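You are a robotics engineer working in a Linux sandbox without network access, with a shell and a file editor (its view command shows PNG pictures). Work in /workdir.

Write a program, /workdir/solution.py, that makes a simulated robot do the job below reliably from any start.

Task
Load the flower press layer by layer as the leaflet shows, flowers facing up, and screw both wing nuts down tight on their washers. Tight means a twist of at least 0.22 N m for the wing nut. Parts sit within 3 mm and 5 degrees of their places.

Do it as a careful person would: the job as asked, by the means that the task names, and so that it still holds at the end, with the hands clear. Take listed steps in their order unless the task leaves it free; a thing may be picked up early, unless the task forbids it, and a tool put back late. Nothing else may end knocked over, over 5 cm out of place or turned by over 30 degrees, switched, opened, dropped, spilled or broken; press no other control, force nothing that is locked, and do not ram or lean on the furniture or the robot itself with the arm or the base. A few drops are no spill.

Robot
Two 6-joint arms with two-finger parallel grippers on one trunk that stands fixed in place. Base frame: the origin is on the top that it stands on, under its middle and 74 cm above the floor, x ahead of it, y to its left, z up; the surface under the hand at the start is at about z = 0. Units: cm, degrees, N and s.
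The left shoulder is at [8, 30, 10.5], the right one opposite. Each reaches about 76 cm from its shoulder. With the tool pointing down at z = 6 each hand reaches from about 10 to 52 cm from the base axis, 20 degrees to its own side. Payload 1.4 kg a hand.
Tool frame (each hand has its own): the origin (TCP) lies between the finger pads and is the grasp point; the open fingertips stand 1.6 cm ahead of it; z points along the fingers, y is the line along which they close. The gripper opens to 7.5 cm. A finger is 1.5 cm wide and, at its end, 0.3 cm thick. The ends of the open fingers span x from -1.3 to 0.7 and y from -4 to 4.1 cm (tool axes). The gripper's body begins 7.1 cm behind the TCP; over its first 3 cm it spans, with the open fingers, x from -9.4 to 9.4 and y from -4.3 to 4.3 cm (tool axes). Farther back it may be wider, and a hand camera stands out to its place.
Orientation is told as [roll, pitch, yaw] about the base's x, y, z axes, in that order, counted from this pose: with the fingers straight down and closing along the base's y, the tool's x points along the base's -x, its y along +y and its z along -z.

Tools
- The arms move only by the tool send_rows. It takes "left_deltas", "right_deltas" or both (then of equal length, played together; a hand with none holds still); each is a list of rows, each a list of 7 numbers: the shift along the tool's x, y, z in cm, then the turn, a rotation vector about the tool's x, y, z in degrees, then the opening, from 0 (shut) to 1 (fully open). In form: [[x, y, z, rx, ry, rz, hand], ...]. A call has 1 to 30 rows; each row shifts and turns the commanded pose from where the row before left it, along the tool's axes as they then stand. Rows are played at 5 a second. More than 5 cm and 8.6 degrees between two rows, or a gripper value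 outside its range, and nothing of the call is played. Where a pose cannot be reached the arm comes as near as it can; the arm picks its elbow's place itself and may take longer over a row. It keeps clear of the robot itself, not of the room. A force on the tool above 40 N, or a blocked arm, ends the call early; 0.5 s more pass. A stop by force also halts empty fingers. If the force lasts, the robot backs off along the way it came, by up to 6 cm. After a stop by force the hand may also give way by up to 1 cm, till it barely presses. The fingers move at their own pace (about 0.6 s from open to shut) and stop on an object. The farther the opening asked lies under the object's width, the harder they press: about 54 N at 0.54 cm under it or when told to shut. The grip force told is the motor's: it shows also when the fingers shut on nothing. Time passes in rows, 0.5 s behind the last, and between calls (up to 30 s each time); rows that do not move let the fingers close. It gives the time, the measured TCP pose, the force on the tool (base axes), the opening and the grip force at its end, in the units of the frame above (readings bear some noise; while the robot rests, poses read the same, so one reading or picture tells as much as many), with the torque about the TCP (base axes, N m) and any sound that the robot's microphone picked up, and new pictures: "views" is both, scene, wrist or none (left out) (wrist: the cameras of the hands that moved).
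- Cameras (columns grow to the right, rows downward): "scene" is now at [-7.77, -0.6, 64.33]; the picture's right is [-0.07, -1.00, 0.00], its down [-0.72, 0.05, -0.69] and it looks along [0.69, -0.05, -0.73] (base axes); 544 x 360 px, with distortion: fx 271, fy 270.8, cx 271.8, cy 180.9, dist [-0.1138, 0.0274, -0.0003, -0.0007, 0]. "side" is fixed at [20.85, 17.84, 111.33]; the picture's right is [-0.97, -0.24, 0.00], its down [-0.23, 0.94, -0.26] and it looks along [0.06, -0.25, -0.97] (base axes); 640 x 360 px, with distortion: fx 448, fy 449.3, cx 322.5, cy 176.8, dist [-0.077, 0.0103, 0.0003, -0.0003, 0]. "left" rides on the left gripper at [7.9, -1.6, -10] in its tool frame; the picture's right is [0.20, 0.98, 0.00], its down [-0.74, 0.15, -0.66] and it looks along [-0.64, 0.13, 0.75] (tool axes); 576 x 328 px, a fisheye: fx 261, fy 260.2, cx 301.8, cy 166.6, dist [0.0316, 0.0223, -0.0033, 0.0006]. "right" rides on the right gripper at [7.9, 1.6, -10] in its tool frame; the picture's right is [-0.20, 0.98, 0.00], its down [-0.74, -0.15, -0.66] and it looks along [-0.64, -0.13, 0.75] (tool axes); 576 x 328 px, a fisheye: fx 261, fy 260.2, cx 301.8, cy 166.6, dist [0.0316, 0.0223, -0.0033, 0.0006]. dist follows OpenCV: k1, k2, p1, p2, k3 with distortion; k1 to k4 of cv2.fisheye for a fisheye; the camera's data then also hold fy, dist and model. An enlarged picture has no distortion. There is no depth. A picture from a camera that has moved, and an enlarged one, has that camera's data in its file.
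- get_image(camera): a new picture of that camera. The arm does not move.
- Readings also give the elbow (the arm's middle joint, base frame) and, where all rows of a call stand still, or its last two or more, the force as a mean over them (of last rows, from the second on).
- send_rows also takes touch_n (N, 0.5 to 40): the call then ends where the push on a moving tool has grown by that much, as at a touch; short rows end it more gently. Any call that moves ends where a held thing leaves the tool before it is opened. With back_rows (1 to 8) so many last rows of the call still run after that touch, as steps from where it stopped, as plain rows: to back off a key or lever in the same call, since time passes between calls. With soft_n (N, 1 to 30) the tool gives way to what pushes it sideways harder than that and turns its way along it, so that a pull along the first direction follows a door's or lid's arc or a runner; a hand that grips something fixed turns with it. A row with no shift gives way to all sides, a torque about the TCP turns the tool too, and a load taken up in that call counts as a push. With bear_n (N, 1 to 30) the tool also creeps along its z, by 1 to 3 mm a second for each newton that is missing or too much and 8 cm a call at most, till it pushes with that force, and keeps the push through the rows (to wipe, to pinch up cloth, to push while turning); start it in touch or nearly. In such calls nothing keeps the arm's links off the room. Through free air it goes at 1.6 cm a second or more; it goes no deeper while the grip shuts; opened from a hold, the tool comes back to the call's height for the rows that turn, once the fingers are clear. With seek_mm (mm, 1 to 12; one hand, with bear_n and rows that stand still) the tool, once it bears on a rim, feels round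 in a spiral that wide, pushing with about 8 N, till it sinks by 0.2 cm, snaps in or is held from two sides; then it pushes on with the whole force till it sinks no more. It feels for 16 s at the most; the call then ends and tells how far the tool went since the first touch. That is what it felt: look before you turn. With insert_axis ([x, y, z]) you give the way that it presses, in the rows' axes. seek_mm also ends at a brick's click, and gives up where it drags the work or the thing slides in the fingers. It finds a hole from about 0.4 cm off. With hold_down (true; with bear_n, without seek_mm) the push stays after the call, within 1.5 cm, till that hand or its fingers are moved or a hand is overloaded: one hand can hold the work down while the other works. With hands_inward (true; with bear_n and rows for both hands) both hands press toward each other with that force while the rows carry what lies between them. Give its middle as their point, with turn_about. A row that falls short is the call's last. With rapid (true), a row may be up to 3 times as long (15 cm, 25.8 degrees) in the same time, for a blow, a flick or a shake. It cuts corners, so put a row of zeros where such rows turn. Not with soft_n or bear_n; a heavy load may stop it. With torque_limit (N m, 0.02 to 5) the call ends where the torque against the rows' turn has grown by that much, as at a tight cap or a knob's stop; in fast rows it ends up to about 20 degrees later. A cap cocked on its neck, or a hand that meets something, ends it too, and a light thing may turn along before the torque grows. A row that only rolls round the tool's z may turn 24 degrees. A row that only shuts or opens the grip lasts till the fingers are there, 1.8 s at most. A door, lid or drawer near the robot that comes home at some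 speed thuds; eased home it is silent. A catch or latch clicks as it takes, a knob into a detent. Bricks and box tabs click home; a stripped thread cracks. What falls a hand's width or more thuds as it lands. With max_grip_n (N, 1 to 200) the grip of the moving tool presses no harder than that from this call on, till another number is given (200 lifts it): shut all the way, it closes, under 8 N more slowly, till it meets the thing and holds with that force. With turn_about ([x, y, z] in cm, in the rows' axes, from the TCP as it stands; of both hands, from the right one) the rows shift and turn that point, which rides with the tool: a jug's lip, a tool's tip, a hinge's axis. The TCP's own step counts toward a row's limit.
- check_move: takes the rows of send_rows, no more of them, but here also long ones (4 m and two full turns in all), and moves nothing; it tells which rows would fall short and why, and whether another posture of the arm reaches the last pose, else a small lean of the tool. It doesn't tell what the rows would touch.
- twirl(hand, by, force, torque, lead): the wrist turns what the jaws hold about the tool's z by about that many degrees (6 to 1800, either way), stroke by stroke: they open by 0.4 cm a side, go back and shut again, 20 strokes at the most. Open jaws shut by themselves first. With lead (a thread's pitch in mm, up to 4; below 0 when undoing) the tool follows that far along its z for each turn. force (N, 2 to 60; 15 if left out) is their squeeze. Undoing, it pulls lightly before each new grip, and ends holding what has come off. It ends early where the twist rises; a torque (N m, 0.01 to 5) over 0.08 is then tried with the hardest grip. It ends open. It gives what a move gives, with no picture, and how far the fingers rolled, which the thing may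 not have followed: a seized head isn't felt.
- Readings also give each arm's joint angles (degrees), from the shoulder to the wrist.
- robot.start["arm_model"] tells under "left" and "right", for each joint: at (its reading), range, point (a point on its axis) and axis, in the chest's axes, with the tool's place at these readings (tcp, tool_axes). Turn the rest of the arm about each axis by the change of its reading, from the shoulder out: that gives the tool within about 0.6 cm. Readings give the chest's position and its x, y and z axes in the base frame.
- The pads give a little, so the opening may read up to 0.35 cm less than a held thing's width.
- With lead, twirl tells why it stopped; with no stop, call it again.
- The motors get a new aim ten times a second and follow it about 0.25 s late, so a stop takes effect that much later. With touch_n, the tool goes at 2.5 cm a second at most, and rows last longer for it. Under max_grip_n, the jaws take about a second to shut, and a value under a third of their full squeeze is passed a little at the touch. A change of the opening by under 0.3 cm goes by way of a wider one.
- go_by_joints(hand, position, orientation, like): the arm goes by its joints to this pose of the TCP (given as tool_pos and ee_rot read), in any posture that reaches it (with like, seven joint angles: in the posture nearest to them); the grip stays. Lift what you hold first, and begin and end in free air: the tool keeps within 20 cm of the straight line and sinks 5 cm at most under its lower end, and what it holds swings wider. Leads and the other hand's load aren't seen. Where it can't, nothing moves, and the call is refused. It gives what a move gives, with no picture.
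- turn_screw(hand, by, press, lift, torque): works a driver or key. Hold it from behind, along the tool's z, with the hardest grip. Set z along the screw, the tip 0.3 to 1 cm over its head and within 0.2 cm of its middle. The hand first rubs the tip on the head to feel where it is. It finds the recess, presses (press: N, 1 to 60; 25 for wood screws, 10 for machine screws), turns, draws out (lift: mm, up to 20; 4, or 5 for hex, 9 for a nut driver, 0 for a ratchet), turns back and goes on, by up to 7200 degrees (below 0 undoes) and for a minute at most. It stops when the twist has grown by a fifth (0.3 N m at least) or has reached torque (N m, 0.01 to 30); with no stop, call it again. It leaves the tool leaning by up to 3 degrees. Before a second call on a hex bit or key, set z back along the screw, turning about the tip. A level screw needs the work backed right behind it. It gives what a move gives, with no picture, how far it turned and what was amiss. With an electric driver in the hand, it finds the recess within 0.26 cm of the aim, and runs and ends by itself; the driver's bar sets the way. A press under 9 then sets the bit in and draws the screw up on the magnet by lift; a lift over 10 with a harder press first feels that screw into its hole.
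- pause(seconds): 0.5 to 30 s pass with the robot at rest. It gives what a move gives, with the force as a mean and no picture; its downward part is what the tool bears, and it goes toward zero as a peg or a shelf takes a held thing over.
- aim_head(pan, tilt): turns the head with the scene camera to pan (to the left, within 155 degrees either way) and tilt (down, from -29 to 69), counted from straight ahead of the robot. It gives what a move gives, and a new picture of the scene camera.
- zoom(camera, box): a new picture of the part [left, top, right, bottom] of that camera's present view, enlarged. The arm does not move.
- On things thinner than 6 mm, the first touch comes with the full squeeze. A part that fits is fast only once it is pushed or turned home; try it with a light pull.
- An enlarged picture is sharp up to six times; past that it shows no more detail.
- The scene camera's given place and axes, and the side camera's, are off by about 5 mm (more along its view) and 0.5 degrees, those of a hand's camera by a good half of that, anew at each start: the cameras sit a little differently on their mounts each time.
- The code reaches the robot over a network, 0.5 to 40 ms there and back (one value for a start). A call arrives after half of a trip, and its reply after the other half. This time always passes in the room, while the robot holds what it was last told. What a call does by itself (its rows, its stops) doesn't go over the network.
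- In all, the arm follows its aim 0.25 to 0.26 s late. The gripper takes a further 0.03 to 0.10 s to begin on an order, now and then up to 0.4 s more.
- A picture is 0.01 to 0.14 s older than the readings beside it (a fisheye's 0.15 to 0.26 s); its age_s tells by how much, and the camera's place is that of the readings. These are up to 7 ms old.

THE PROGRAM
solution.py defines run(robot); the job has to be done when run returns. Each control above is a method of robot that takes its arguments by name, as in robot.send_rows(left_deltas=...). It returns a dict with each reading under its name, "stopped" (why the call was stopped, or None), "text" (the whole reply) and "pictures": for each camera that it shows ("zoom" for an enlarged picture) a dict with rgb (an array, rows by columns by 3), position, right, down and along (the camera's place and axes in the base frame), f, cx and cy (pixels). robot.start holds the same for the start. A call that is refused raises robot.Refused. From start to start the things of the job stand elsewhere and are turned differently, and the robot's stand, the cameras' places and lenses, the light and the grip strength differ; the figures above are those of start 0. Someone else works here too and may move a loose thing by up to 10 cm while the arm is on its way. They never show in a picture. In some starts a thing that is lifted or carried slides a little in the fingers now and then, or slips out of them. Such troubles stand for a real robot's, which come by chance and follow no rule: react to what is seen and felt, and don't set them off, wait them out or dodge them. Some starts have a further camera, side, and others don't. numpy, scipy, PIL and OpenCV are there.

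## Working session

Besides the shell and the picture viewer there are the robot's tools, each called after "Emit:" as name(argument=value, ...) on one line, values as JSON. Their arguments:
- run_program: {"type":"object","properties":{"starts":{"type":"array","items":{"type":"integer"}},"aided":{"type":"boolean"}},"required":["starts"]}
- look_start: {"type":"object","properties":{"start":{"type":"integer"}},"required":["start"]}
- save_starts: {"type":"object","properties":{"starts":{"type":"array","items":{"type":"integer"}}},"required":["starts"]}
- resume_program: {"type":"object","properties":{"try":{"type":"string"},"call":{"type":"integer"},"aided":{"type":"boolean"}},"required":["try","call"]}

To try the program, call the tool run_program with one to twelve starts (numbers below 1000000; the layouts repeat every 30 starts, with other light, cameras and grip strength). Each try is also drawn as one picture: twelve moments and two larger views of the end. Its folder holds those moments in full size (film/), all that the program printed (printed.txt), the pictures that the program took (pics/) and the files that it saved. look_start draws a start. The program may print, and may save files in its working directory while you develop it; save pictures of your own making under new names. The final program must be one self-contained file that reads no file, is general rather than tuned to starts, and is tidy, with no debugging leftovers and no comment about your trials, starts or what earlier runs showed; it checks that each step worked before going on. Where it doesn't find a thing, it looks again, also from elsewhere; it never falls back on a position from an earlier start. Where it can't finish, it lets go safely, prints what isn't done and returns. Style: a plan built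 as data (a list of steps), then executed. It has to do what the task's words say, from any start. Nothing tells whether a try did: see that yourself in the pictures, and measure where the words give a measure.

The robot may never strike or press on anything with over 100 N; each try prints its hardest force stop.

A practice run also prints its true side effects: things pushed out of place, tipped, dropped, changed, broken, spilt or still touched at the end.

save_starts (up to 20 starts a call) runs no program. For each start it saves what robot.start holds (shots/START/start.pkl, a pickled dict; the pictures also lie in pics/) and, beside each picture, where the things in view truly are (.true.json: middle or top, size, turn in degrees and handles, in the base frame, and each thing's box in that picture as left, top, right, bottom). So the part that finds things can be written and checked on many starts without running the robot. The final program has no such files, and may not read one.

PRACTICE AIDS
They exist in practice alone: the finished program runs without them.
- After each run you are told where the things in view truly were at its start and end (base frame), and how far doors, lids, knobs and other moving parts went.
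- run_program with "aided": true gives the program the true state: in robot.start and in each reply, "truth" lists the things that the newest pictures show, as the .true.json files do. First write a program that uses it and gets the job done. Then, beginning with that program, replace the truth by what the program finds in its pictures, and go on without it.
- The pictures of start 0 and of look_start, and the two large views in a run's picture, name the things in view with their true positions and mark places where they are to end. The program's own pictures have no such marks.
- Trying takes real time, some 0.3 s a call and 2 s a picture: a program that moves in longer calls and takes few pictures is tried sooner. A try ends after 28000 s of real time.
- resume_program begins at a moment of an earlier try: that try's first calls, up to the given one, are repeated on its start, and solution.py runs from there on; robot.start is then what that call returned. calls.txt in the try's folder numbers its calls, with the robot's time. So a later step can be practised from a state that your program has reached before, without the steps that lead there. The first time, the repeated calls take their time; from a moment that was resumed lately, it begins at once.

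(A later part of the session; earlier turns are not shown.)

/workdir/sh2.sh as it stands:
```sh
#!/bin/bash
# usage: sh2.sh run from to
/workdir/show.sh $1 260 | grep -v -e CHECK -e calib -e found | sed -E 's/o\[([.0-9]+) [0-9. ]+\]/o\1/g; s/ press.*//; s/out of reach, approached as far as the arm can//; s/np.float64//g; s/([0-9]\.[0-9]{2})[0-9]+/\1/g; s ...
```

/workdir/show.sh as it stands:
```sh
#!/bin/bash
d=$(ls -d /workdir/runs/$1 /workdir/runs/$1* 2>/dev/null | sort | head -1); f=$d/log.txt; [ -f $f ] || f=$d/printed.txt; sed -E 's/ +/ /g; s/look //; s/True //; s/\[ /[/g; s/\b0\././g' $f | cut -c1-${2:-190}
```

Emit:
run_program(starts=[0,19,25,7,14,41,43,50,57,52,48,59], aided=true)

```text
start 0: the program ran to its end; ended at 1134 s after 583 calls; force stops 0; side effects: none; picture: runs/033_start0/film.png
truly, at the start (base frame, cm): press card middle [30.7, 12.5, 2.8], turned -90.0 degrees; yellow flower sheet middle [38.9, -38.5, 2.8], turned -90.0 degrees; white blotter middle [38.9, 12.5, 2.8], turned -90.0 degrees; press card middle [22.5, -38.5, 2.8], turned -90.0 degrees; blue flower sheet middle [22.5, 12.5, 2.8], turned -90.0 degrees; white blotter middle [47.1, 12.5, 2.8], turned -90.0 degrees; press plate middle [30.7, -38.5, 3.2], turned -90.0 degrees; press washer middle [26.5, -10.0, 2.9], turned -90.0 degrees; press washer middle [26.5, -16.0, 2.9], turned -90.0 degrees; wing nut middle [25.3, -0.6, 2.9], turned -54.0 degrees; wing nut middle [23.0, -20.3, 2.9], turned 9.0 degrees; press base middle [37.5, -13.0, 5.1], turned -90.0 degrees; drawing board middle [34.5, -13.0, 1.5], turned -90.0 degrees; yellow painting shirt middle [62.1, -28.9, 3.8], its own corners (two of the hem, then the upper outer ends) [[64.4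, -25.9, 0.5], [63.4, -31.7, 0.5], [65.3, -38.4, 0.5], [57.8, -23.9, 0.5]], the middle of its top edge [61.7, -32.4, 6.4], 18% lying open; washing basket middle [62.7, -30.0, 3.0], turned -90.0 degrees; flower press leaflet middle [62.7, 14.3, 13.3], turned -88.0 degrees
truly, at the end (base frame, cm): press card middle [37.6, -12.9, 4.0], turned -90.0 degrees; yellow flower sheet middle [37.6, -13.0, 4.4], turned -91.0 degrees; white blotter middle [37.6, -12.9, 4.8], turned -90.0 degrees; press card middle [37.4, -13.1, 5.2], turned -91.0 degrees; blue flower sheet middle [37.5, -13.0, 5.6], turned -91.0 degrees; white blotter middle [37.5, -13.0, 6.0], turned -91.0 degrees; press plate middle [37.4, -13.0, 6.8], turned -91.0 degrees; press washer middle [37.5, -5.8, 7.5], turned -91.0 degrees; press washer middle [37.4, -20.3, 7.5], turned -88.0 degrees; wing nut middle [37.6, -5.7, 8.7], turned -18.0 degrees; wing nut middle [37.4, -20.3, 8.7], turned -35.0 degrees; washing basket middle [62.7, -59.0, 3.0], turned -90.0 degrees; blue painting shirt middle [63.3, -60.1, 3.8], its own corners (two of the hem, then the upper outer ends) [[61.0, -63.1, 0.5], [62.0, -57.3, 0.5], [60.1, -50.6, 0.5], [67.6, -65.1, 0.5]], the middle of its top edge [63.7, -56.6, 6.4], 17% lying open; flower press leaflet middle [62.7, 14.3, 13.3], turned -88.0 degrees; yellow painting shirt middle [62.1, -28.9, 3.8], its own corners (two of the hem, then the upper outer ends) [[64.4, -25.9, 0.5], [63.4, -31.7, 0.5], [65.3, -38.4, 0.5], [57.8, -23.9, 0.5]], the middle of its top edge [61.7, -32.4, 6.4], 18% lying open; washing basket middle [62.7, -30.0, 3.0], turned -90.0 degrees
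DONE 580 2543

start 19: the program ran to its end; ended at 1304 s after 755 calls; force stops 0; side effects: none; picture: runs/033_start19/film.png
truly, at the start (base frame, cm): press card middle [30.7, 12.5, 2.8], turned -90.0 degrees; yellow flower sheet middle [38.9, -38.5, 2.8], turned -90.0 degrees; white blotter middle [38.9, 12.5, 2.8], turned -90.0 degrees; press card middle [22.5, -38.5, 2.8], turned -90.0 degrees; blue flower sheet middle [22.5, 12.5, 2.8], turned -90.0 degrees; white blotter middle [47.1, 12.5, 2.8], turned -90.0 degrees; press plate middle [30.7, -38.5, 3.2], turned -90.0 degrees; press washer middle [26.5, -10.0, 2.9], turned -90.0 degrees; press washer middle [26.5, -16.0, 2.9], turned -90.0 degrees; wing nut middle [21.3, -2.6, 2.9], turned 73.0 degrees; wing nut middle [17.3, -17.6, 1.2], turned -115.0 degrees; press base middle [37.5, -13.0, 5.1], turned -90.0 degrees; drawing board middle [34.5, -13.0, 1.5], turned -90.0 degrees; yellow painting shirt middle [62.1, -28.9, 3.8], its own corners (two of the hem, then the upper outer ends) [[64.4, -25.9, 0.5], [63.4, -31.7, 0.5], [65.3, -38.4, 0.5], [57.8, -23.9, 0.5]], the middle of its top edge [61.7, -32.4, 6.4], 18% lying open; washing basket middle [62.7, -30.0, 3.0], turned -90.0 degrees; flower press leaflet middle [63.0, 17.0, 13.3], turned -90.0 degrees
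truly, at the end (base frame, cm): press card middle [37.7, -13.0, 4.0], turned -90.0 degrees; yellow flower sheet middle [37.6, -12.8, 4.4], turned -90.0 degrees; white blotter middle [37.6, -12.9, 4.8], turned -90.0 degrees; press card middle [37.5, -12.9, 5.2], turned -90.0 degrees; blue flower sheet middle [37.6, -12.8, 5.6], turned -90.0 degrees; white blotter middle [37.5, -12.8, 6.0], turned -90.0 degrees; press plate middle [37.5, -13.0, 6.8], turned -91.0 degrees; press washer middle [37.6, -5.7, 7.5], turned -90.0 degrees; press washer middle [37.5, -20.2, 7.5], turned -89.0 degrees; wing nut middle [37.6, -5.6, 8.8], turned -147.0 degrees; wing nut middle [17.1, -15.8, 1.1], turned -99.0 degrees; flower press leaflet middle [63.0, 17.0, 13.3], turned -90.0 degrees; washing basket middle [62.7, -59.0, 3.0], turned -90.0 degrees; blue painting shirt middle [63.3, -60.1, 3.8], its own corners (two of the hem, then the upper outer ends) [[61.0, -63.1, 0.5], [62.0, -57.3, 0.5], [60.1, -50.6, 0.5], [67.6, -65.1, 0.5]], the middle of its top edge [63.7, -56.6, 6.4], 17% lying open; yellow painting shirt middle [62.1, -28.9, 3.8], its own corners (two of the hem, then the upper outer ends) [[64.4, -25.9, 0.5], [63.4, -31.7, 0.5], [65.3, -38.4, 0.5], [57.8, -23.9, 0.5]], the middle of its top edge [61.7, -32.4, 6.4], 18% lying open; washing basket middle [62.7, -30.0, 3.0], turned -90.0 degrees
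lay yellow sheet: the yellow sheet is no longer held as it was
screw_on nut: the nut is no longer held as it was
screw_on nut: the nut cannot be taken where it lies
screw_on nut: the nut cannot be taken where it lies
screw_on nut: the nut cannot be taken where it lies
screw_on nut: the nut cannot be taken where it lies
screw_on nut: the nut cannot be taken where it lies
screw_on nut: the nut cannot be taken where it lies
Stopped: gave up after 7 tries. Not done: 3

start 25: the program ran to its end; ended at 1328 s after 732 calls; force stops 0; side effects: none; picture: runs/033_start25/film.png
truly, at the start (base frame, cm): press card middle [25.7, 17.5, 2.8], turned -90.0 degrees; yellow flower sheet middle [33.9, -33.5, 2.8], turned -90.0 degrees; white blotter middle [33.9, 17.5, 2.8], turned -90.0 degrees; press card middle [17.5, -33.5, 2.8], turned -90.0 degrees; blue flower sheet middle [17.5, 17.5, 2.8], turned -90.0 degrees; white blotter middle [42.1, 17.5, 2.8], turned -90.0 degrees; press plate middle [25.7, -33.5, 3.2], turned -90.0 degrees; press washer middle [21.5, -5.0, 2.9], turned -90.0 degrees; press washer middle [21.5, -11.0, 2.9], turned -90.0 degrees; wing nut middle [11.1, -1.6, 1.1], turned -56.0 degrees; wing nut middle [15.7, -17.1, 2.9], turned -54.0 degrees; flower press leaflet middle [57.3, 22.4, 13.3], turned -90.0 degrees; yellow painting shirt middle [57.1, -23.9, 3.8], its own corners (two of the hem, then the upper outer ends) [[59.4, -20.9, 0.5], [58.4, -26.7, 0.5], [60.3, -33.4, 0.5], [52.8, -18.9, 0.5]], the middle of its top edge [56.7, -27.4, 6.4], 18% lying open; washing basket middle [57.7, -25.0, 3.0], turned -90.0 degrees; press base middle [32.5, -8.0, 5.1], turned -90.0 degrees; drawing board middle [29.5,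 -8.0, 1.5], turned -90.0 degrees
truly, at the end (base frame, cm): press card middle [32.5, -8.0, 4.0], turned -90.0 degrees; yellow flower sheet middle [32.5, -7.9, 4.4], turned -90.0 degrees; white blotter middle [32.4, -8.1, 4.8], turned -90.0 degrees; press card middle [32.4, -8.0, 5.2], turned 89.0 degrees; blue flower sheet middle [32.4, -8.0, 5.6], turned -90.0 degrees; white blotter middle [32.5, -7.9, 6.0], turned -90.0 degrees; press plate middle [32.4, -7.9, 6.8], turned -91.0 degrees; press washer middle [32.5, -0.6, 7.5], turned -90.0 degrees; press washer middle [32.4, -15.3, 7.5], turned -91.0 degrees; wing nut middle [32.6, -0.6, 8.7], turned -1.0 degrees; wing nut middle [32.4, -15.2, 8.7], turned -17.0 degrees; flower press leaflet middle [57.3, 22.4, 13.3], turned -90.0 degrees; washing basket middle [57.7, -54.0, 3.0], turned -90.0 degrees; blue painting shirt middle [58.3, -55.1, 3.8], its own corners (two of the hem, then the upper outer ends) [[56.0, -58.1, 0.5], [57.0, -52.3, 0.5], [55.1, -45.6, 0.5], [62.6, -60.1, 0.5]], the middle of its top edge [58.7, -51.6, 6.4], 17% lying open; yellow painting shirt middle [57.1, -23.9, 3.8], its own corners (two of the hem, then the upper outer ends) [[59.4, -20.9, 0.5], [58.4, -26.7, 0.5], [60.3, -33.4, 0.5], [52.8, -18.9, 0.5]], the middle of its top edge [56.7, -27.4, 6.4], 18% lying open; washing basket middle [57.7, -25.0, 3.0], turned -90.0 degrees
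lay blotter: the blotter is no longer held as it was
DONE 729 2879

start 7: the program ran to its end; ended at 1462 s after 781 calls; force stops 0; side effects: none; picture: runs/033_start7/film.png
truly, at the start (base frame, cm): press card middle [30.7, 22.5, 2.8], turned -90.0 degrees; yellow flower sheet middle [38.9, -28.5, 2.8], turned -90.0 degrees; white blotter middle [38.9, 22.5, 2.8], turned -90.0 degrees; press card middle [22.5, -28.5, 2.8], turned -90.0 degrees; blue flower sheet middle [22.5, 22.5, 2.8], turned -90.0 degrees; white blotter middle [47.1, 22.5, 2.8], turned -90.0 degrees; press plate middle [30.7, -28.5, 3.2], turned -90.0 degrees; press washer middle [26.5, 0.0, 2.9], turned -90.0 degrees; press washer middle [26.5, -6.0, 2.9], turned -90.0 degrees; wing nut middle [23.9, 5.4, 2.9], turned 73.0 degrees; wing nut middle [13.3, -16.6, 0.6], turned 113.0 degrees; flower press leaflet middle [63.0, 27.0, 13.3], turned -90.0 degrees; yellow painting shirt middle [62.1, -18.9, 3.8], its own corners (two of the hem, then the upper outer ends) [[64.4, -15.9, 0.5], [63.4, -21.7, 0.5], [65.3, -28.4, 0.5], [57.8, -13.9, 0.5]], the middle of its top edge [61.7, -22.4, 6.4], 18% lying open; washing basket middle [62.7, -20.0, 3.0], turned -90.0 degrees; press base middle [37.5, -3.0, 5.1], turned -90.0 degrees; drawing board middle [34.5, -3.0, 1.5], turned -90.0 degrees
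truly, at the end (base frame, cm): press card middle [37.5, -3.0, 4.0], turned -90.0 degrees; yellow flower sheet middle [37.6, -3.1, 4.4], turned -91.0 degrees; white blotter middle [37.5, -3.0, 4.8], turned -90.0 degrees; press card middle [37.4, -3.0, 5.2], turned -91.0 degrees; blue flower sheet middle [37.5, -3.0, 5.6], turned -90.0 degrees; white blotter middle [37.5, -2.9, 6.0], turned -90.0 degrees; press plate middle [37.4, -3.0, 6.8], turned -91.0 degrees; press washer middle [37.5, 4.2, 7.5], turned -92.0 degrees; press washer middle [37.4, -10.2, 7.5], turned -90.0 degrees; wing nut middle [37.6, 4.3, 8.7], turned 93.0 degrees; wing nut middle [37.4, -10.3, 8.7], turned -17.0 degrees; flower press leaflet middle [63.0, 27.0, 13.3], turned -90.0 degrees; washing basket middle [62.7, -49.0, 3.0], turned -90.0 degrees; blue painting shirt middle [63.3, -50.1, 3.8], its own corners (two of the hem, then the upper outer ends) [[61.0, -53.1, 0.5], [62.0, -47.3, 0.5], [60.1, -40.6, 0.5], [67.6, -55.1, 0.5]], the middle of its top edge [63.7, -46.6, 6.4], 17% lying open; yellow painting shirt middle [62.1, -18.9, 3.8], its own corners (two of the hem, then the upper outer ends) [[64.4, -15.9, 0.5], [63.4, -21.7, 0.5], [65.3, -28.4, 0.5], [57.8, -13.9, 0.5]], the middle of its top edge [61.7, -22.4, 6.4], 18% lying open; washing basket middle [62.7, -20.0, 3.0], turned -90.0 degrees
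lay blotter: the blotter is no longer held as it was
DONE 778 3018

start 14: the program ran to its end; ended at 1222 s after 629 calls; force stops 0; side effects: none; picture: runs/033_start14/film.png
truly, at the start (base frame, cm): press card middle [30.7, 22.5, 2.8], turned -90.0 degrees; yellow flower sheet middle [38.9, -28.5, 2.8], turned -90.0 degrees; white blotter middle [38.9, 22.5, 2.8], turned -90.0 degrees; press card middle [22.5, -28.5, 2.8], turned -90.0 degrees; blue flower sheet middle [22.5, 22.5, 2.8], turned -90.0 degrees; white blotter middle [47.1, 22.5, 2.8], turned -90.0 degrees; press plate middle [30.7, -28.5, 3.2], turned -90.0 degrees; press washer middle [26.5, 0.0, 2.9], turned -90.0 degrees; press washer middle [26.5, -6.0, 2.9], turned -90.0 degrees; wing nut middle [18.2, 6.4, 2.9], turned 163.0 degrees; wing nut middle [13.6, -8.9, 1.1], turned 173.0 degrees; flower press leaflet middle [63.0, 27.0, 13.3], turned -90.0 degrees; yellow painting shirt middle [62.1, -18.9, 3.8], its own corners (two of the hem, then the upper outer ends) [[64.4, -15.9, 0.5], [63.4, -21.7, 0.5], [65.3, -28.4, 0.5], [57.8, -13.9, 0.5]], the middle of its top edge [61.7, -22.4, 6.4], 18% lying open; washing basket middle [62.7, -20.0, 3.0], turned -90.0 degrees; press base middle [37.5, -3.0, 5.1], turned -90.0 degrees; drawing board middle [34.5, -3.0, 1.5], turned -90.0 degrees
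truly, at the end (base frame, cm): press card middle [37.5, -2.9, 4.0], turned -90.0 degrees; yellow flower sheet middle [37.5, -3.0, 4.4], turned -90.0 degrees; white blotter middle [37.5, -3.0, 4.8], turned -90.0 degrees; press card middle [37.5, -3.0, 5.2], turned -90.0 degrees; blue flower sheet middle [37.5, -3.0, 5.6], turned -90.0 degrees; white blotter middle [37.4, -2.9, 6.0], turned -90.0 degrees; press plate middle [37.4, -2.9, 6.8], turned -91.0 degrees; press washer middle [37.5, 4.3, 7.5], turned -92.0 degrees; press washer middle [37.5, -10.2, 7.5], turned -89.0 degrees; wing nut middle [37.6, 4.4, 8.7], turned -90.0 degrees; wing nut middle [37.4, -10.2, 8.7], turned 160.0 degrees; flower press leaflet middle [63.0, 27.0, 13.3], turned -90.0 degrees; washing basket middle [62.7, -49.0, 3.0], turned -90.0 degrees; blue painting shirt middle [63.3, -50.1, 3.8], its own corners (two of the hem, then the upper outer ends) [[61.0, -53.1, 0.5], [62.0, -47.3, 0.5], [60.1, -40.6, 0.5], [67.6, -55.1, 0.5]], the middle of its top edge [63.7, -46.6, 6.4], 17% lying open; yellow painting shirt middle [62.1, -18.9, 3.8], its own corners (two of the hem, then the upper outer ends) [[64.4, -15.9, 0.5], [63.4, -21.7, 0.5], [65.3, -28.4, 0.5], [57.8, -13.9, 0.5]], the middle of its top edge [61.7, -22.4, 6.4], 18% lying open; washing basket middle [62.7, -20.0, 3.0], turned -90.0 degrees
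DONE 626 2807

start 41: the program ran to its end; ended at 775 s after 483 calls; force stops 0; side effects: none; picture: runs/033_start41/film.png
truly, at the start (base frame, cm): press card middle [30.7, 22.5, 2.8], turned -90.0 degrees; yellow flower sheet middle [38.9, -28.5, 2.8], turned -90.0 degrees; white blotter middle [38.9, 22.5, 2.8], turned -90.0 degrees; press card middle [22.5, -28.5, 2.8], turned -90.0 degrees; blue flower sheet middle [22.5, 22.5, 2.8], turned -90.0 degrees; white blotter middle [47.1, 22.5, 2.8], turned -90.0 degrees; press plate middle [30.7, -28.5, 3.2], turned -90.0 degrees; press washer middle [26.5, 0.0, 2.9], turned -90.0 degrees; press washer middle [26.5, -6.0, 2.9], turned -90.0 degrees; wing nut middle [14.0, 8.9, 0.6], turned 87.0 degrees; wing nut middle [20.7, -12.2, 2.9], turned 106.0 degrees; flower press leaflet middle [62.5, 29.8, 13.3], turned -90.0 degrees; yellow painting shirt middle [62.1, -18.9, 3.8], its own corners (two of the hem, then the upper outer ends) [[64.4, -15.9, 0.5], [63.4, -21.7, 0.5], [65.3, -28.4, 0.5], [57.8, -13.9, 0.5]], the middle of its top edge [61.7, -22.4, 6.4], 18% lying open; washing basket middle [62.7, -20.0, 3.0], turned -90.0 degrees; press base middle [37.5, -3.0, 5.1], turned -90.0 degrees; drawing board middle [34.5, -3.0, 1.5], turned -90.0 degrees
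truly, at the end (base frame, cm): press card middle [37.6, -3.0, 4.0], turned -90.0 degrees; yellow flower sheet middle [37.6, -2.9, 4.4], turned -90.0 degrees; white blotter middle [37.6, -3.0, 4.8], turned -90.0 degrees; press card middle [37.6, -2.9, 5.2], turned -90.0 degrees; blue flower sheet middle [37.6, -2.9, 5.6], turned -90.0 degrees; white blotter middle [37.6, -3.1, 5.9], turned -90.0 degrees; press plate middle [37.6, -3.1, 6.7], turned -90.0 degrees; press washer middle [37.6, 4.3, 7.5], turned -75.0 degrees; press washer middle [37.6, 4.2, 7.8], turned -23.0 degrees; wing nut middle [14.0, 8.9, 0.6], turned 87.0 degrees; wing nut middle [20.7, -12.2, 2.9], turned 106.0 degrees; flower press leaflet middle [62.5, 29.8, 13.3], turned -90.0 degrees; blue painting shirt middle [63.3, -50.1, 3.8], its own corners (two of the hem, then the upper outer ends) [[61.0, -53.1, 0.5], [62.0, -47.3, 0.5], [60.1, -40.6, 0.5], [67.6, -55.1, 0.5]], the middle of its top edge [63.7, -46.6, 6.4], 17% lying open; washing basket middle [62.7, -49.0, 3.0], turned -90.0 degrees; yellow painting shirt middle [62.1, -18.9, 3.8], its own corners (two of the hem, then the upper outer ends) [[64.4, -15.9, 0.5], [63.4, -21.7, 0.5], [65.3, -28.4, 0.5], [57.8, -13.9, 0.5]], the middle of its top edge [61.7, -22.4, 6.4], 18% lying open; washing basket middle [62.7, -20.0, 3.0], turned -90.0 degrees
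lay washer: the washer does not lie in its place
lay washer: the washer does not go over the bolt
lay washer: the washer does not lie in its place
lay washer: the washer cannot be taken where it lies
lay washer: the washer cannot be taken where it lies
lay washer: the washer cannot be taken where it lies
lay washer: the washer cannot be taken where it lies
Stopped: gave up after 7 tries. Not done: 6

start 43: the program ran to its end; ended at 1300 s after 708 calls; force stops 0; side effects: none; picture: runs/033_start43/film.png
truly, at the start (base frame, cm): press card middle [30.7, 22.5, 2.8], turned -90.0 degrees; yellow flower sheet middle [38.9, -28.5, 2.8], turned -90.0 degrees; white blotter middle [38.9, 22.5, 2.8], turned -90.0 degrees; press card middle [22.5, -28.5, 2.8], turned -90.0 degrees; blue flower sheet middle [22.5, 22.5, 2.8], turned -90.0 degrees; white blotter middle [47.1, 22.5, 2.8], turned -90.0 degrees; press plate middle [30.7, -28.5, 3.2], turned -90.0 degrees; press washer middle [26.5, 0.0, 2.9], turned -90.0 degrees; press washer middle [26.5, -6.0, 2.9], turned -90.0 degrees; wing nut middle [23.8, 5.1, 2.9], turned 116.0 degrees; wing nut middle [12.9, -14.3, 0.6], turned 123.0 degrees; flower press leaflet middle [63.0, 27.0, 13.3], turned -90.0 degrees; yellow painting shirt middle [62.1, -18.9, 3.8], its own corners (two of the hem, then the upper outer ends) [[64.4, -15.9, 0.5], [63.4, -21.7, 0.5], [65.3, -28.4, 0.5], [57.8, -13.9, 0.5]], the middle of its top edge [61.7, -22.4, 6.4], 18% lying open; washing basket middle [62.7, -20.0, 3.0], turned -90.0 degrees; press base middle [37.5, -3.0, 5.1], turned -90.0 degrees; drawing board middle [34.5, -3.0, 1.5], turned -90.0 degrees
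truly, at the end (base frame, cm): press card middle [37.6, -2.9, 4.0], turned -91.0 degrees; yellow flower sheet middle [37.6, -3.0, 4.4], turned -90.0 degrees; white blotter middle [37.5, -3.0, 4.8], turned -91.0 degrees; press card middle [37.5, -2.8, 5.2], turned -90.0 degrees; blue flower sheet middle [37.4, -2.9, 5.6], turned -90.0 degrees; white blotter middle [37.6, -2.8, 6.0], turned -90.0 degrees; press plate middle [37.5, -2.9, 6.8], turned -91.0 degrees; press washer middle [37.7, 4.4, 7.5], turned -90.0 degrees; press washer middle [37.5, -10.2, 7.5], turned -90.0 degrees; wing nut middle [37.6, 4.4, 8.7], turned 87.0 degrees; wing nut middle [37.5, -10.2, 8.7], turned -18.0 degrees; flower press leaflet middle [63.0, 27.0, 13.3], turned -90.0 degrees; washing basket middle [62.7, -49.0, 3.0], turned -90.0 degrees; blue painting shirt middle [63.3, -50.1, 3.8], its own corners (two of the hem, then the upper outer ends) [[61.0, -53.1, 0.5], [62.0, -47.3, 0.5], [60.1, -40.6, 0.5], [67.6, -55.1, 0.5]], the middle of its top edge [63.7, -46.6, 6.4], 17% lying open; yellow painting shirt middle [62.1, -18.9, 3.8], its own corners (two of the hem, then the upper outer ends) [[64.4, -15.9, 0.5], [63.4, -21.7, 0.5], [65.3, -28.4, 0.5], [57.8, -13.9, 0.5]], the middle of its top edge [61.7, -22.4, 6.4], 18% lying open; washing basket middle [62.7, -20.0, 3.0], turned -90.0 degrees
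DONE 705 2724

start 50: the program ran to its end; ended at 1284 s after 653 calls; force stops 0; side effects: none; picture: runs/033_start50/film.png
truly, at the start (base frame, cm): press card middle [30.7, 22.5, 2.8], turned -90.0 degrees; yellow flower sheet middle [38.9, -28.5, 2.8], turned -90.0 degrees; white blotter middle [38.9, 22.5, 2.8], turned -90.0 degrees; press card middle [22.5, -28.5, 2.8], turned -90.0 degrees; blue flower sheet middle [22.5, 22.5, 2.8], turned -90.0 degrees; white blotter middle [47.1, 22.5, 2.8], turned -90.0 degrees; press plate middle [30.7, -28.5, 3.2], turned -90.0 degrees; press washer middle [26.5, 0.0, 2.9], turned -90.0 degrees; press washer middle [26.5, -6.0, 2.9], turned -90.0 degrees; wing nut middle [15.5, 4.6, 0.7], turned 131.0 degrees; wing nut middle [19.7, -12.3, 2.9], turned 71.0 degrees; flower press leaflet middle [63.1, 27.3, 13.3], turned -90.0 degrees; yellow painting shirt middle [62.1, -18.9, 3.8], its own corners (two of the hem, then the upper outer ends) [[64.4, -15.9, 0.5], [63.4, -21.7, 0.5], [65.3, -28.4, 0.5], [57.8, -13.9, 0.5]], the middle of its top edge [61.7, -22.4, 6.4], 18% lying open; washing basket middle [62.7, -20.0, 3.0], turned -90.0 degrees; press base middle [37.5, -3.0, 5.1], turned -90.0 degrees; drawing board middle [34.5, -3.0, 1.5], turned -90.0 degrees
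truly, at the end (base frame, cm): press card middle [37.5, -2.9, 4.0], turned -90.0 degrees; yellow flower sheet middle [37.4, -3.0, 4.4], turned -90.0 degrees; white blotter middle [37.4, -2.9, 4.8], turned -90.0 degrees; press card middle [37.4, -3.0, 5.2], turned -91.0 degrees; blue flower sheet middle [37.5, -3.1, 5.6], turned -90.0 degrees; white blotter middle [37.4, -3.0, 6.0], turned -90.0 degrees; press plate middle [37.4, -3.1, 6.8], turned -91.0 degrees; press washer middle [37.5, 4.3, 7.5], turned -92.0 degrees; press washer middle [37.4, -10.3, 7.5], turned -91.0 degrees; wing nut middle [37.6, 4.3, 8.7], turned -90.0 degrees; wing nut middle [37.4, -10.3, 8.7], turned -22.0 degrees; flower press leaflet middle [63.1, 27.3, 13.3], turned -90.0 degrees; washing basket middle [62.7, -49.0, 3.0], turned -90.0 degrees; blue painting shirt middle [63.3, -50.1, 3.8], its own corners (two of the hem, then the upper outer ends) [[61.0, -53.1, 0.5], [62.0, -47.3, 0.5], [60.1, -40.6, 0.5], [67.6, -55.1, 0.5]], the middle of its top edge [63.7, -46.6, 6.4], 17% lying open; yellow painting shirt middle [62.1, -18.9, 3.8], its own corners (two of the hem, then the upper outer ends) [[64.4, -15.9, 0.5], [63.4, -21.7, 0.5], [65.3, -28.4, 0.5], [57.8, -13.9, 0.5]], the middle of its top edge [61.7, -22.4, 6.4], 18% lying open; washing basket middle [62.7, -20.0, 3.0], turned -90.0 degrees
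DONE 650 2809

start 57: the program ran to its end; ended at 1245 s after 659 calls; force stops 0; side effects: none; picture: runs/033_start57/film.png
truly, at the start (base frame, cm): press card middle [30.7, 22.5, 2.8], turned -90.0 degrees; yellow flower sheet middle [38.9, -28.5, 2.8], turned -90.0 degrees; white blotter middle [38.9, 22.5, 2.8], turned -90.0 degrees; press card middle [22.5, -28.5, 2.8], turned -90.0 degrees; blue flower sheet middle [22.5, 22.5, 2.8], turned -90.0 degrees; white blotter middle [47.1, 22.5, 2.8], turned -90.0 degrees; press plate middle [30.7, -28.5, 3.2], turned -90.0 degrees; press washer middle [26.5, 0.0, 2.9], turned -90.0 degrees; press washer middle [26.5, -6.0, 2.9], turned -90.0 degrees; wing nut middle [15.8, 7.7, 1.1], turned 32.0 degrees; wing nut middle [13.9, -14.5, 1.1], turned 168.0 degrees; flower press leaflet middle [62.9, 29.0, 13.3], turned -90.0 degrees; yellow painting shirt middle [62.1, -18.9, 3.8], its own corners (two of the hem, then the upper outer ends) [[64.4, -15.9, 0.5], [63.4, -21.7, 0.5], [65.3, -28.4, 0.5], [57.8, -13.9, 0.5]], the middle of its top edge [61.7, -22.4, 6.4], 18% lying open; washing basket middle [62.7, -20.0, 3.0], turned -90.0 degrees; press base middle [37.5, -3.0, 5.1], turned -90.0 degrees; drawing board middle [34.5, -3.0, 1.5], turned -90.0 degrees
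truly, at the end (base frame, cm): press card middle [37.6, -3.0, 4.0], turned -91.0 degrees; yellow flower sheet middle [37.6, -3.0, 4.4], turned -91.0 degrees; white blotter middle [37.4, -3.0, 4.8], turned -90.0 degrees; press card middle [37.5, -3.1, 5.2], turned -91.0 degrees; blue flower sheet middle [37.5, -3.1, 5.6], turned -91.0 degrees; white blotter middle [37.5, -3.0, 6.0], turned -90.0 degrees; press plate middle [37.5, -3.1, 6.8], turned -90.0 degrees; press washer middle [37.5, 4.3, 7.5], turned -91.0 degrees; press washer middle [37.4, -10.3, 7.5], turned -89.0 degrees; wing nut middle [37.6, 4.3, 8.7], turned 89.0 degrees; wing nut middle [37.4, -10.3, 8.7], turned 164.0 degrees; flower press leaflet middle [62.9, 29.0, 13.3], turned -90.0 degrees; washing basket middle [62.7, -49.0, 3.0], turned -90.0 degrees; blue painting shirt middle [63.3, -50.1, 3.8], its own corners (two of the hem, then the upper outer ends) [[61.0, -53.1, 0.5], [62.0, -47.3, 0.5], [60.1, -40.6, 0.5], [67.6, -55.1, 0.5]], the middle of its top edge [63.7, -46.6, 6.4], 17% lying open; yellow painting shirt middle [62.1, -18.9, 3.8], its own corners (two of the hem, then the upper outer ends) [[64.4, -15.9, 0.5], [63.4, -21.7, 0.5], [65.3, -28.4, 0.5], [57.8, -13.9, 0.5]], the middle of its top edge [61.7, -22.4, 6.4], 18% lying open; washing basket middle [62.7, -20.0, 3.0], turned -90.0 degrees
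DONE 656 2753

start 52: the program ran to its end; ended at 1271 s after 641 calls; force stops 0; side effects: none; picture: runs/033_start52/film.png
truly, at the start (base frame, cm): press card middle [30.7, 22.5, 2.8], turned -90.0 degrees; yellow flower sheet middle [38.9, -28.5, 2.8], turned -90.0 degrees; white blotter middle [38.9, 22.5, 2.8], turned -90.0 degrees; press card middle [22.5, -28.5, 2.8], turned -90.0 degrees; blue flower sheet middle [22.5, 22.5, 2.8], turned -90.0 degrees; white blotter middle [47.1, 22.5, 2.8], turned -90.0 degrees; press plate middle [30.7, -28.5, 3.2], turned -90.0 degrees; press washer middle [26.5, 0.0, 2.9], turned -90.0 degrees; press washer middle [26.5, -6.0, 2.9], turned -90.0 degrees; wing nut middle [16.0, 8.0, 1.1], turned -114.0 degrees; wing nut middle [19.5, -9.9, 2.9], turned -74.0 degrees; flower press leaflet middle [63.0, 27.0, 13.3], turned -90.0 degrees; yellow painting shirt middle [62.1, -18.9, 3.8], its own corners (two of the hem, then the upper outer ends) [[64.4, -15.9, 0.5], [63.4, -21.7, 0.5], [65.3, -28.4, 0.5], [57.8, -13.9, 0.5]], the middle of its top edge [61.7, -22.4, 6.4], 18% lying open; washing basket middle [62.7, -20.0, 3.0], turned -90.0 degrees; press base middle [37.5, -3.0, 5.1], turned -90.0 degrees; drawing board middle [34.5, -3.0, 1.5], turned -90.0 degrees
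truly, at the end (base frame, cm): press card middle [37.5, -2.8, 4.0], turned -90.0 degrees; yellow flower sheet middle [37.5, -2.8, 4.4], turned -90.0 degrees; white blotter middle [37.4, -2.9, 4.8], turned -90.0 degrees; press card middle [37.5, -2.9, 5.2], turned -90.0 degrees; blue flower sheet middle [37.5, -2.9, 5.6], turned -90.0 degrees; white blotter middle [37.4, -2.9, 6.0], turned -91.0 degrees; press plate middle [37.4, -2.9, 6.8], turned -91.0 degrees; press washer middle [37.6, 4.3, 7.5], turned -92.0 degrees; press washer middle [37.4, -10.2, 7.5], turned -89.0 degrees; wing nut middle [37.6, 4.3, 8.7], turned -93.0 degrees; wing nut middle [37.4, -10.3, 8.7], turned -21.0 degrees; flower press leaflet middle [63.0, 27.0, 13.3], turned -90.0 degrees; washing basket middle [62.7, -49.0, 3.0], turned -90.0 degrees; blue painting shirt middle [63.3, -50.1, 3.8], its own corners (two of the hem, then the upper outer ends) [[61.0, -53.1, 0.5], [62.0, -47.3, 0.5], [60.1, -40.6, 0.5], [67.6, -55.1, 0.5]], the middle of its top edge [63.7, -46.6, 6.4], 17% lying open; yellow painting shirt middle [62.1, -18.9, 3.8], its own corners (two of the hem, then the upper outer ends) [[64.4, -15.9, 0.5], [63.4, -21.7, 0.5], [65.3, -28.4, 0.5], [57.8, -13.9, 0.5]], the middle of its top edge [61.7, -22.4, 6.4], 18% lying open; washing basket middle [62.7, -20.0, 3.0], turned -90.0 degrees
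lay blotter: the blotter cannot be made out in the hand
DONE 638 2871

start 48: the program ran to its end; ended at 505 s after 286 calls; force stops 0; side effects: none; picture: runs/033_start48/film.png
truly, at the start (base frame, cm): press card middle [30.7, 22.5, 2.8], turned -90.0 degrees; yellow flower sheet middle [38.9, -28.5, 2.8], turned -90.0 degrees; white blotter middle [38.9, 22.5, 2.8], turned -90.0 degrees; press card middle [22.5, -28.5, 2.8], turned -90.0 degrees; blue flower sheet middle [22.5, 22.5, 2.8], turned -90.0 degrees; white blotter middle [47.1, 22.5, 2.8], turned -90.0 degrees; press plate middle [30.7, -28.5, 3.2], turned -90.0 degrees; press washer middle [26.5, 0.0, 2.9], turned -90.0 degrees; press washer middle [26.5, -6.0, 2.9], turned -90.0 degrees; wing nut middle [18.5, 2.1, 2.9], turned -132.0 degrees; wing nut middle [12.6, -13.4, 1.1], turned -103.0 degrees; flower press leaflet middle [63.0, 27.0, 13.3], turned -90.0 degrees; yellow painting shirt middle [62.1, -18.9, 3.8], its own corners (two of the hem, then the upper outer ends) [[64.4, -15.9, 0.5], [63.4, -21.7, 0.5], [65.3, -28.4, 0.5], [57.8, -13.9, 0.5]], the middle of its top edge [61.7, -22.4, 6.4], 18% lying open; washing basket middle [62.7, -20.0, 3.0], turned -90.0 degrees; press base middle [37.5, -3.0, 5.1], turned -90.0 degrees; drawing board middle [34.5, -3.0, 1.5], turned -90.0 degrees
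truly, at the end (base frame, cm): press card middle [37.5, -2.9, 4.0], turned -90.0 degrees; yellow flower sheet middle [37.5, -2.9, 4.4], turned -90.0 degrees; white blotter middle [37.4, -3.0, 4.8], turned -90.0 degrees; press card middle [37.5, -2.9, 5.2], turned -90.0 degrees; blue flower sheet middle [37.5, -2.9, 5.6], turned -90.0 degrees; white blotter middle [37.5, -3.0, 5.9], turned -90.0 degrees; press plate middle [37.6, -3.0, 6.7], turned -90.0 degrees; press washer middle [26.5, 0.0, 2.9], turned -90.0 degrees; press washer middle [26.5, -6.0, 2.9], turned -90.0 degrees; wing nut middle [18.5, 2.1, 2.9], turned -132.0 degrees; wing nut middle [12.6, -13.4, 1.1], turned -103.0 degrees; flower press leaflet middle [63.0, 27.0, 13.3], turned -90.0 degrees; washing basket middle [62.7, -49.0, 3.0], turned -90.0 degrees; blue painting shirt middle [63.3, -50.1, 3.8], its own corners (two of the hem, then the upper outer ends) [[61.0, -53.1, 0.5], [62.0, -47.3, 0.5], [60.1, -40.6, 0.5], [67.6, -55.1, 0.5]], the middle of its top edge [63.7, -46.6, 6.4], 17% lying open; yellow painting shirt middle [62.1, -18.9, 3.8], its own corners (two of the hem, then the upper outer ends) [[64.4, -15.9, 0.5], [63.4, -21.7, 0.5], [65.3, -28.4, 0.5], [57.8, -13.9, 0.5]], the middle of its top edge [61.7, -22.4, 6.4], 18% lying open; washing basket middle [62.7, -20.0, 3.0], turned -90.0 degrees
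lay washer: the washer cannot be taken where it lies
lay washer: the washer cannot be taken where it lies
lay washer: the washer cannot be taken where it lies
lay washer: the washer cannot be taken where it lies
lay washer: the washer cannot be taken where it lies
lay washer: the washer cannot be taken where it lies
lay washer: the washer cannot be taken where it lies
Stopped: gave up after 7 tries. Not done: 6

start 59: the program ran to its end; ended at 1164 s after 586 calls; force stops 0; side effects: none; picture: runs/033_start59/film.png
truly, at the start (base frame, cm): press card middle [30.7, 22.5, 2.8], turned -90.0 degrees; yellow flower sheet middle [38.9, -28.5, 2.8], turned -90.0 degrees; white blotter middle [38.9, 22.5, 2.8], turned -90.0 degrees; press card middle [22.5, -28.5, 2.8], turned -90.0 degrees; blue flower sheet middle [22.5, 22.5, 2.8], turned -90.0 degrees; white blotter middle [47.1, 22.5, 2.8], turned -90.0 degrees; press plate middle [30.7, -28.5, 3.2], turned -90.0 degrees; press washer middle [26.5, 0.0, 2.9], turned -90.0 degrees; press washer middle [26.5, -6.0, 2.9], turned -90.0 degrees; wing nut middle [16.8, 5.1, 1.1], turned 102.0 degrees; wing nut middle [20.7, -7.7, 2.9], turned 15.0 degrees; flower press leaflet middle [62.5, 24.3, 13.3], turned -91.0 degrees; yellow painting shirt middle [62.1, -18.9, 3.8], its own corners (two of the hem, then the upper outer ends) [[64.4, -15.9, 0.5], [63.4, -21.7, 0.5], [65.3, -28.4, 0.5], [57.8, -13.9, 0.5]], the middle of its top edge [61.7, -22.4, 6.4], 18% lying open; washing basket middle [62.7, -20.0, 3.0], turned -90.0 degrees; press base middle [37.5, -3.0, 5.1], turned -90.0 degrees; drawing board middle [34.5, -3.0, 1.5], turned -90.0 degrees
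truly, at the end (base frame, cm): press card middle [37.5, -3.0, 4.0], turned -90.0 degrees; yellow flower sheet middle [37.5, -2.9, 4.4], turned -90.0 degrees; white blotter middle [37.4, -2.9, 4.8], turned -90.0 degrees; press card middle [37.5, -2.9, 5.2], turned -91.0 degrees; blue flower sheet middle [37.4, -3.0, 5.6], turned -90.0 degrees; white blotter middle [37.4, -2.9, 6.0], turned -91.0 degrees; press plate middle [37.4, -2.9, 6.8], turned -91.0 degrees; press washer middle [37.5, 4.3, 7.5], turned -91.0 degrees; press washer middle [37.4, -10.2, 7.5], turned -89.0 degrees; wing nut middle [37.6, 4.4, 8.7], turned -91.0 degrees; wing nut middle [37.4, -10.2, 8.7], turned -19.0 degrees; flower press leaflet middle [62.5, 24.3, 13.3], turned -91.0 degrees; washing basket middle [62.7, -49.0, 3.0], turned -90.0 degrees; blue painting shirt middle [63.3, -50.1, 3.8], its own corners (two of the hem, then the upper outer ends) [[61.0, -53.1, 0.5], [62.0, -47.3, 0.5], [60.1, -40.6, 0.5], [67.6, -55.1, 0.5]], the middle of its top edge [63.7, -46.6, 6.4], 17% lying open; yellow painting shirt middle [62.1, -18.9, 3.8], its own corners (two of the hem, then the upper outer ends) [[64.4, -15.9, 0.5], [63.4, -21.7, 0.5], [65.3, -28.4, 0.5], [57.8, -13.9, 0.5]], the middle of its top edge [61.7, -22.4, 6.4], 18% lying open; washing basket middle [62.7, -20.0, 3.0], turned -90.0 degrees
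DONE 583 2552
```

```bash
cd /workdir; echo == 48; ./sh2.sh 033_start48 205 262 | cut -c1-170; grep found runs/033_start48/log.txt | tail -2 | cut -c1-260; echo == 41; ./sh2.sh 033_start41 | awk '/STEP lay washer/{n++} n>=1' | grep -v -e "  mv" -e " mv " | cut -c1-150 | head -70
```

```text
== 48
[206] l blotter o.76 p0.88 o.84 p0.94 o.85 tool [-.02 .01 . .02 . .07] part [-. .05 9.14] tilt .3 bolt [.07 .64] err [-.1 -.05 .04]
[207] mv l [-.03 2.52 8.44] -90 F [.7 -.7 1.2] T .02 gap 5.14
[209] l blotter o.78 p0.86 o.87 p0.92 o.87 tool [.01 .01 -.06 -.11 .09 .05] part [-.02 .01 7.4] tilt .31 bolt [.05 -1.08] err [-.02 -.09 .]
[210] mv l [-.03 2.52 7.66] -90 F [-.2 -.7 .6] T .03 gap 5.14
[211] grip (6.7,) 6.72 .1
[214] l blotter o.82 p1.0 o.83 tool [-.08 .08 -.09 -.06 .02 -.16] part [-.04 -.01 5.71] tilt .19 bolt [.07 -2.76] err [-.04 -.01 -.09]
[214] STEP lay plate clock 404.0 303.9
[216] grasp r [-6.81 -28.01 4.3] lean 20 j[-5. -3. 125. 60. 70. -96.] w 5.2 gap 7.0 askew 20.0 t 744
[219] r plate o.87 p0.96 tool [.01 -.03 -.02 -.05 .05 -.06] part [-6.82 -25.51 2.61] tilt .12 bolt err [-.02 -.01 .01]
[222] r plate o.9 p0.97 tool [.01 . . -.01 .06 -.02] part [-6.81 -25.49 2.6] tilt .19 bolt err [-.01 .01 .]
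[223] mv r [-6.75 -28.05 4.37] -270 F [.5 .2 1.6] T .03 gap 7.03
[224] grip (0, 25) 5.14 23.8
[228] r plate o.82 p0.98 o.89 p0.97 o.89 tool [-.03 .03 .01 -. -.08 .05] part [-.24 .01 9.53] tilt 1.18 bolt [.27 1.13] err [-.03 -.09 .03]
[234] r plate o.83 p0.92 o.87 p0.95 o.87 tool [. -.04 -.04 -.04 .1 .04] part [-.04 -.08 8.93] tilt .07 bolt [.1 .43] err [-.04 -.08 .03]
[239] r plate o.83 p0.92 o.89 p0.95 o.88 tool [. . .02 .07 -.05 .02] part [.04 .02 9.21] tilt .31 bolt [.03 .74] err [-.06 -.09 .01]
[240] mv r [.01 -2.68 9.2] 89 F [1.1 -.2 .7] T .06 gap 5.14
[242] r plate o.86 p0.9 o.87 p0.79 o.88 tool [.04 -.05 .02 . -. -.08] part [.07 -.13 7.58] tilt .18 bolt [.14 -.91] err [-.03 -.02 -.02]
[243] mv r [.06 -2.56 8.08] 89 F [.6 -.4 .7] T -.02 gap 5.14
[244] grip (6.7,) 6.65 .1
[247] r plate o.83 p0.89 o.86 tool [-.04 -.06 -.04 .02 .03 .11] part [.02 -. 6.1] tilt .07 bolt [.03 -2.39] err [-.08 -. .]
[247] STEP lay washer clock 409.8 463.3
[247] PRINT lay washer: the washer cannot be taken where it lies
[254] PRINT lay washer: the washer cannot be taken where it lies
[260] PRINT lay washer: the washer cannot be taken where it lies
[278] found p1.0 p1.0 m0.65 m0.62 wash[-10.99  -3.02   2.7 ]0 wash[-10.97   3.     2.7 ]0 nut[-19.06   5.07   1.8 ]0 nut[-24.97 -10.44   0.  ]0
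[284] found p1.0 p1.0 m0.66 m0.61 wash[-10.99  -3.01   2.7 ]0 wash[-10.97   2.99   2.7 ]0 nut[-19.06   5.07   1.8 ]0 nut[-24.96 -10.44   0.  ]0
== 41
[203] STEP lay washer clock 343.7 385.3
[205] grasp l [-10.99 3. 3.9] lean 0 j[49. 21. 100. 60. 90. 94.] w 2.19 gap 3.99 askew .0 t 711
[209] l washer o.78 p0.88 tool [.06 -.21 -.24 .4 .51 .01] part [-11.08 2.97 2.81] tilt .08 bolt err [-.08 -.03 .06]
[215] l washer o.82 p0.91 tool [. .03 -.09 .15 -.24 -.] part [-11.11 2.95 2.79] tilt .1 bolt err [-.11 -.05 .04]
[218] grip (0, 30) 2.11 26.6
[223] l washer o.91 p0.74 o.79 tool [-.05 .01 .07 -.02 -.06 -.] part [-.17 7.49 9.73] tilt 1.49 bolt [.24 1.23] err [.02 -.01 .08]
[228] l washer o.96 p0.76 o.8 tool [.01 . -. .06 .08 -.06] part [-.02 7.34 8.9] tilt .21 bolt [.05 .4] err [-.02 .04 .05]
[232] l washer o.94 p0.65 o.8 tool [.02 .07 -. -.1 -.1 .1] part [.07 7.33 7.9] tilt .52 bolt [.06 -.6] err [-.03 .03 .05]
[234] grip (3.69,) 3.7 .0
[238] l washer o.88 p0.73 o.77 tool [-.08 .06 -.05 -.12 -.25 -.09] part [-.1 7.38 7.59] tilt .57 bolt [.09 -.91] err [-.2 .08 .24]
[238] PRINT lay washer: the washer does not lie in its place
[246] grasp l [-10.99 -3.02 3.9] lean 0 j[55. 31. 85. 64. 90. 100.] w 2.19 gap 3.99 askew .0 t 818
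[250] l washer o.73 o.73 p0.88 tool [.1 -.02 -.19 .14 .1 .1] part [-11.07 -3.01 2.78] tilt .04 bolt err [-.07 -.01 .03]
[254] l washer o.59 o.59 p0.91 tool [.05 .04 -.02 -.07 .1 .03] part [-11.08 -3.01 2.8] tilt .07 bolt err [-.08 -.01 .05]
[256] grip (0, 30) 2.11 27.1
[261] l washer o.8 p0.81 o.72 tool [-.12 .06 .02 -.04 -.21 -.1] part [-.26 7.32 9.69] tilt 1.66 bolt [.23 1.19] err [-.16 .02 .14]
[265] l washer o.8 p0.78 o.73 tool [.06 .01 -.09 .03 .28 .1] part [.07 7.26 8.8] tilt .13 bolt [.1 .3] err [-.23 .06 .15]
[269] l washer o.87 p0.86 o.72 tool [-.03 -.03 .07 -.12 -.28 .03] part [-.03 7.31 9.] tilt .04 bolt [.02 .5] err [-.23 .01 .15]
[273] l washer o.85 p0.83 o.73 tool [-.02 .05 .04 .04 -. -.06] part [.03 7.31 8.64] tilt 1.13 bolt [.05 .14] err [-.18 .01 .19]
[278] l washer o.8 p0.79 o.7 tool [.1 .06 -.02 -.13 .08 .38] part [.11 7.42 9.59] tilt .97 bolt [.15 1.09] err [-.18 .11 .14]
[284] l washer o.82 p0.86 o.71 tool [-.04 -.03 -.01 .12 -.09 -.19] part [-.01 7.19 9.06] tilt .59 bolt [.1 .56] err [-.21 .1 .11]
[288] l washer o.85 p0.86 o.72 tool [-.02 -.03 -.01 -.01 .09 .] part [. 7.24 8.95] tilt .36 bolt [.06 .45] err [-.2 .03 .2]
[292] l washer o.82 p0.82 o.72 tool [.01 .03 -.01 -.01 -.04 -.08] part [.09 7.36 8.9] tilt .38 bolt [.09 .4] err [-.21 .06 .15]
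[296] l washer o.8 p0.73 o.74 tool [.04 .03 .05 -.3 .07 .24] part [-.07 7.43 8.35] tilt .54 bolt [.17 -.15] err [-.17 .03 .2]
[301] l washer o.84 p0.74 o.71 tool [. -.01 .01 .14 .13 -.01] part [-.11 7.32 9.7] tilt .83 bolt [.16 1.2] err [-.21 .02 .15]
[305] l washer o.83 p0.86 o.72 tool [-.03 -.01 -.03 .05 -.19 -.17] part [.08 7.25 8.84] tilt .36 bolt [.05 .34] err [-.22 .05 .19]
[309] l washer o.83 p0.82 o.73 tool [.03 .03 .07 -.13 -.03 .08] part [.04 7.29 8.65] tilt 1.06 bolt [.01 .15] err [-.16 .09 .2]
[314] l washer o.8 p0.74 o.7 tool [-. . -.02 -.01 .12 .11] part [-.25 7.28 9.89] tilt .94 bolt [.29 1.39] err [-.15 .08 .14]
[318] l washer o.81 p0.76 o.71 tool [-.04 -.01 -.03 .13 -.05 -.15] part [-. 7.26 8.93] tilt .84 bolt [.05 .43] err [-.21 .06 .18]
[322] l washer o.79 p0.8 o.76 tool [.03 .04 .06 -.14 .02 .08] part [-.03 7.22 8.68] tilt 1.27 bolt [.1 .18] err [-.13 .02 .23]
[327] l washer o.81 p0.81 o.73 tool [.03 -.07 -.02 .03 -.04 -.03] part [-.15 7.54 9.78] tilt 1.06 bolt [.31 1.28] err [-.15 .04 .13]
[333] l washer o.81 p0.87 o.73 tool [-.04 .01 -.05 .07 . -.05] part [.05 7.29 8.93] tilt .4 bolt [.01 .43] err [-.15 .09 .18]
[337] l washer o.82 p0.82 o.75 tool [.02 .05 .06 -.1 -.06 .1] part [.05 7.29 8.65] tilt 1.17 bolt [.01 .15] err [-.15 .09 .2]
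[338] PRINT lay washer: the washer does not go over the bolt
[341] grip (3.69,) 3.7 .0
[349] grasp l [-12.63 -2.47 3.43] lean 0 j[58. 38. 75. 67. 90. 43.] w 2.19 gap 3.99 askew .0 t 1115
[353] l washer o.82 p0.67 tool [.12 -.13 -.2 .38 .22 -.11] part [-12.69 -2.4 1.9] tilt .16 bolt err [.01 -. .05]
[360] l washer o.84 p0.65 tool [.08 .06 .05 -.01 .03 .05] part [-12.72 -2.4 1.92] tilt .09 bolt err [-.02 . .07]
[363] grip (0, 30) 1.94 26.9
[368] l washer o.84 p0.76 o.72 tool [-.06 .05 .02 -.06 -.05 .02] part [-.01 7.39 9.9] tilt .35 bolt [.12 1.4] err [-.21 .09 .15]
[375] l washer o.82 p0.85 o.72 tool [.01 -.01 -.01 .05 -.04 .] part [.07 7.31 8.95] tilt .58 bolt [.06 .45] err [-.13 .11 .2]
[379] l washer o.82 p0.82 o.73 tool [.05 .13 .04 -.15 .06 .18] part [.13 7.3 8.61] tilt 1.13 bolt [.11 .11] err [-.17 .1 .16]
[384] l washer o.8 p0.76 o.73 tool [-.05 -.1 -.03 .11 -.01 -.19] part [-.02 7.11 10.02] tilt .67 bolt [.18 1.52] err [-.12 .11 .17]
[388] l washer o.83 p0.84 o.72 tool [-.01 .03 -. .03 .02 .05] part [.03 7.34 8.92] tilt .43 bolt [.07 .42] err [-.18 .04 .17]
[393] l washer o.83 p0.89 o.73 tool [.01 -. -.02 -.08 -. -.01] part [.04 7.22 8.99] tilt .07 bolt [.05 .49] err [-.16 .12 .14]
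[397] l washer o.79 p0.82 o.73 tool [-.01 .02 .04 -.11 -.06 -.02] part [.01 7.25 8.64] tilt 1.05 bolt [.03 .14] err [-.19 .05 .19]
[402] l washer o.81 p0.79 o.72 tool [-.01 . -.01 .04 -. .02] part [-.03 7.36 9.83] tilt .61 bolt [.1 1.33] err [-.13 .06 .18]
[408] l washer o.83 p0.82 o.73 tool [.01 -.06 -.01 .13 .04 -.06] part [.02 7.2 8.86] tilt .33 bolt [.06 .36] err [-.18 .1 .21]
[412] l washer o.84 p0.86 o.71 tool [-.01 .04 -. -.07 -.03 .08] part [.08 7.28 8.95] tilt .13 bolt [.05 .45] err [-.12 .08 .1]
[416] l washer o.83 p0.82 o.74 tool [.06 .1 .04 -.05 -.06 .1] part [.11 7.25 8.65] tilt 1.12 bolt [.08 .15] err [-.19 .05 .2]
[421] l washer o.81 p0.84 o.71 tool [-.05 -.05 -.03 -.03 .02 -.14] part [-.03 7.18 9.84] tilt .22 bolt [.1 1.34] err [-.13 .08 .19]
[425] l washer o.82 p0.86 o.73 tool [.03 -.02 . .07 .05 .03] part [.07 7.32 8.85] tilt .44 bolt [.08 .35] err [-.13 .12 .1]
[429] l washer o.83 p0.85 o.66 tool [-.01 -.1 -.01 .11 -.08 .01] part [-.05 7.21 8.9] tilt .19 bolt [.08 .4] err [-.15 .01 .15]
[434] l washer o.8 p0.81 o.73 tool [-. .09 -. -.14 .09 -.03] part [.06 7.36 9.01] tilt .09 bolt [.11 .51] err [-.14 .06 .16]
[438] l washer o.78 p0.51 o.76 tool [.02 .07 -.01 . -. .1] part [-.08 7.34 7.87] tilt .09 bolt [.07 -.63] err [-.18 .14 .22]
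[440] grip (3.69,) 3.65 .1
[444] l washer o.78 p0.57 o.77 tool [.04 .02 .02 -.07 -.07 .04] part [-.12 7.29 7.89] tilt .81 bolt [.06 -.61] err [-.23 .1 .24]
[444] PRINT lay washer: the washer does not lie in its place
[453] PRINT lay washer: the washer cannot be taken where it lies
[462] PRINT lay washer: the washer cannot be taken where it lies
[471] PRINT lay washer: the washer cannot be taken where it lies
[480] PRINT lay washer: the washer cannot be taken where it lies
[480] PRINT Stopped: gave up after 7 tries. Not done: 6
```

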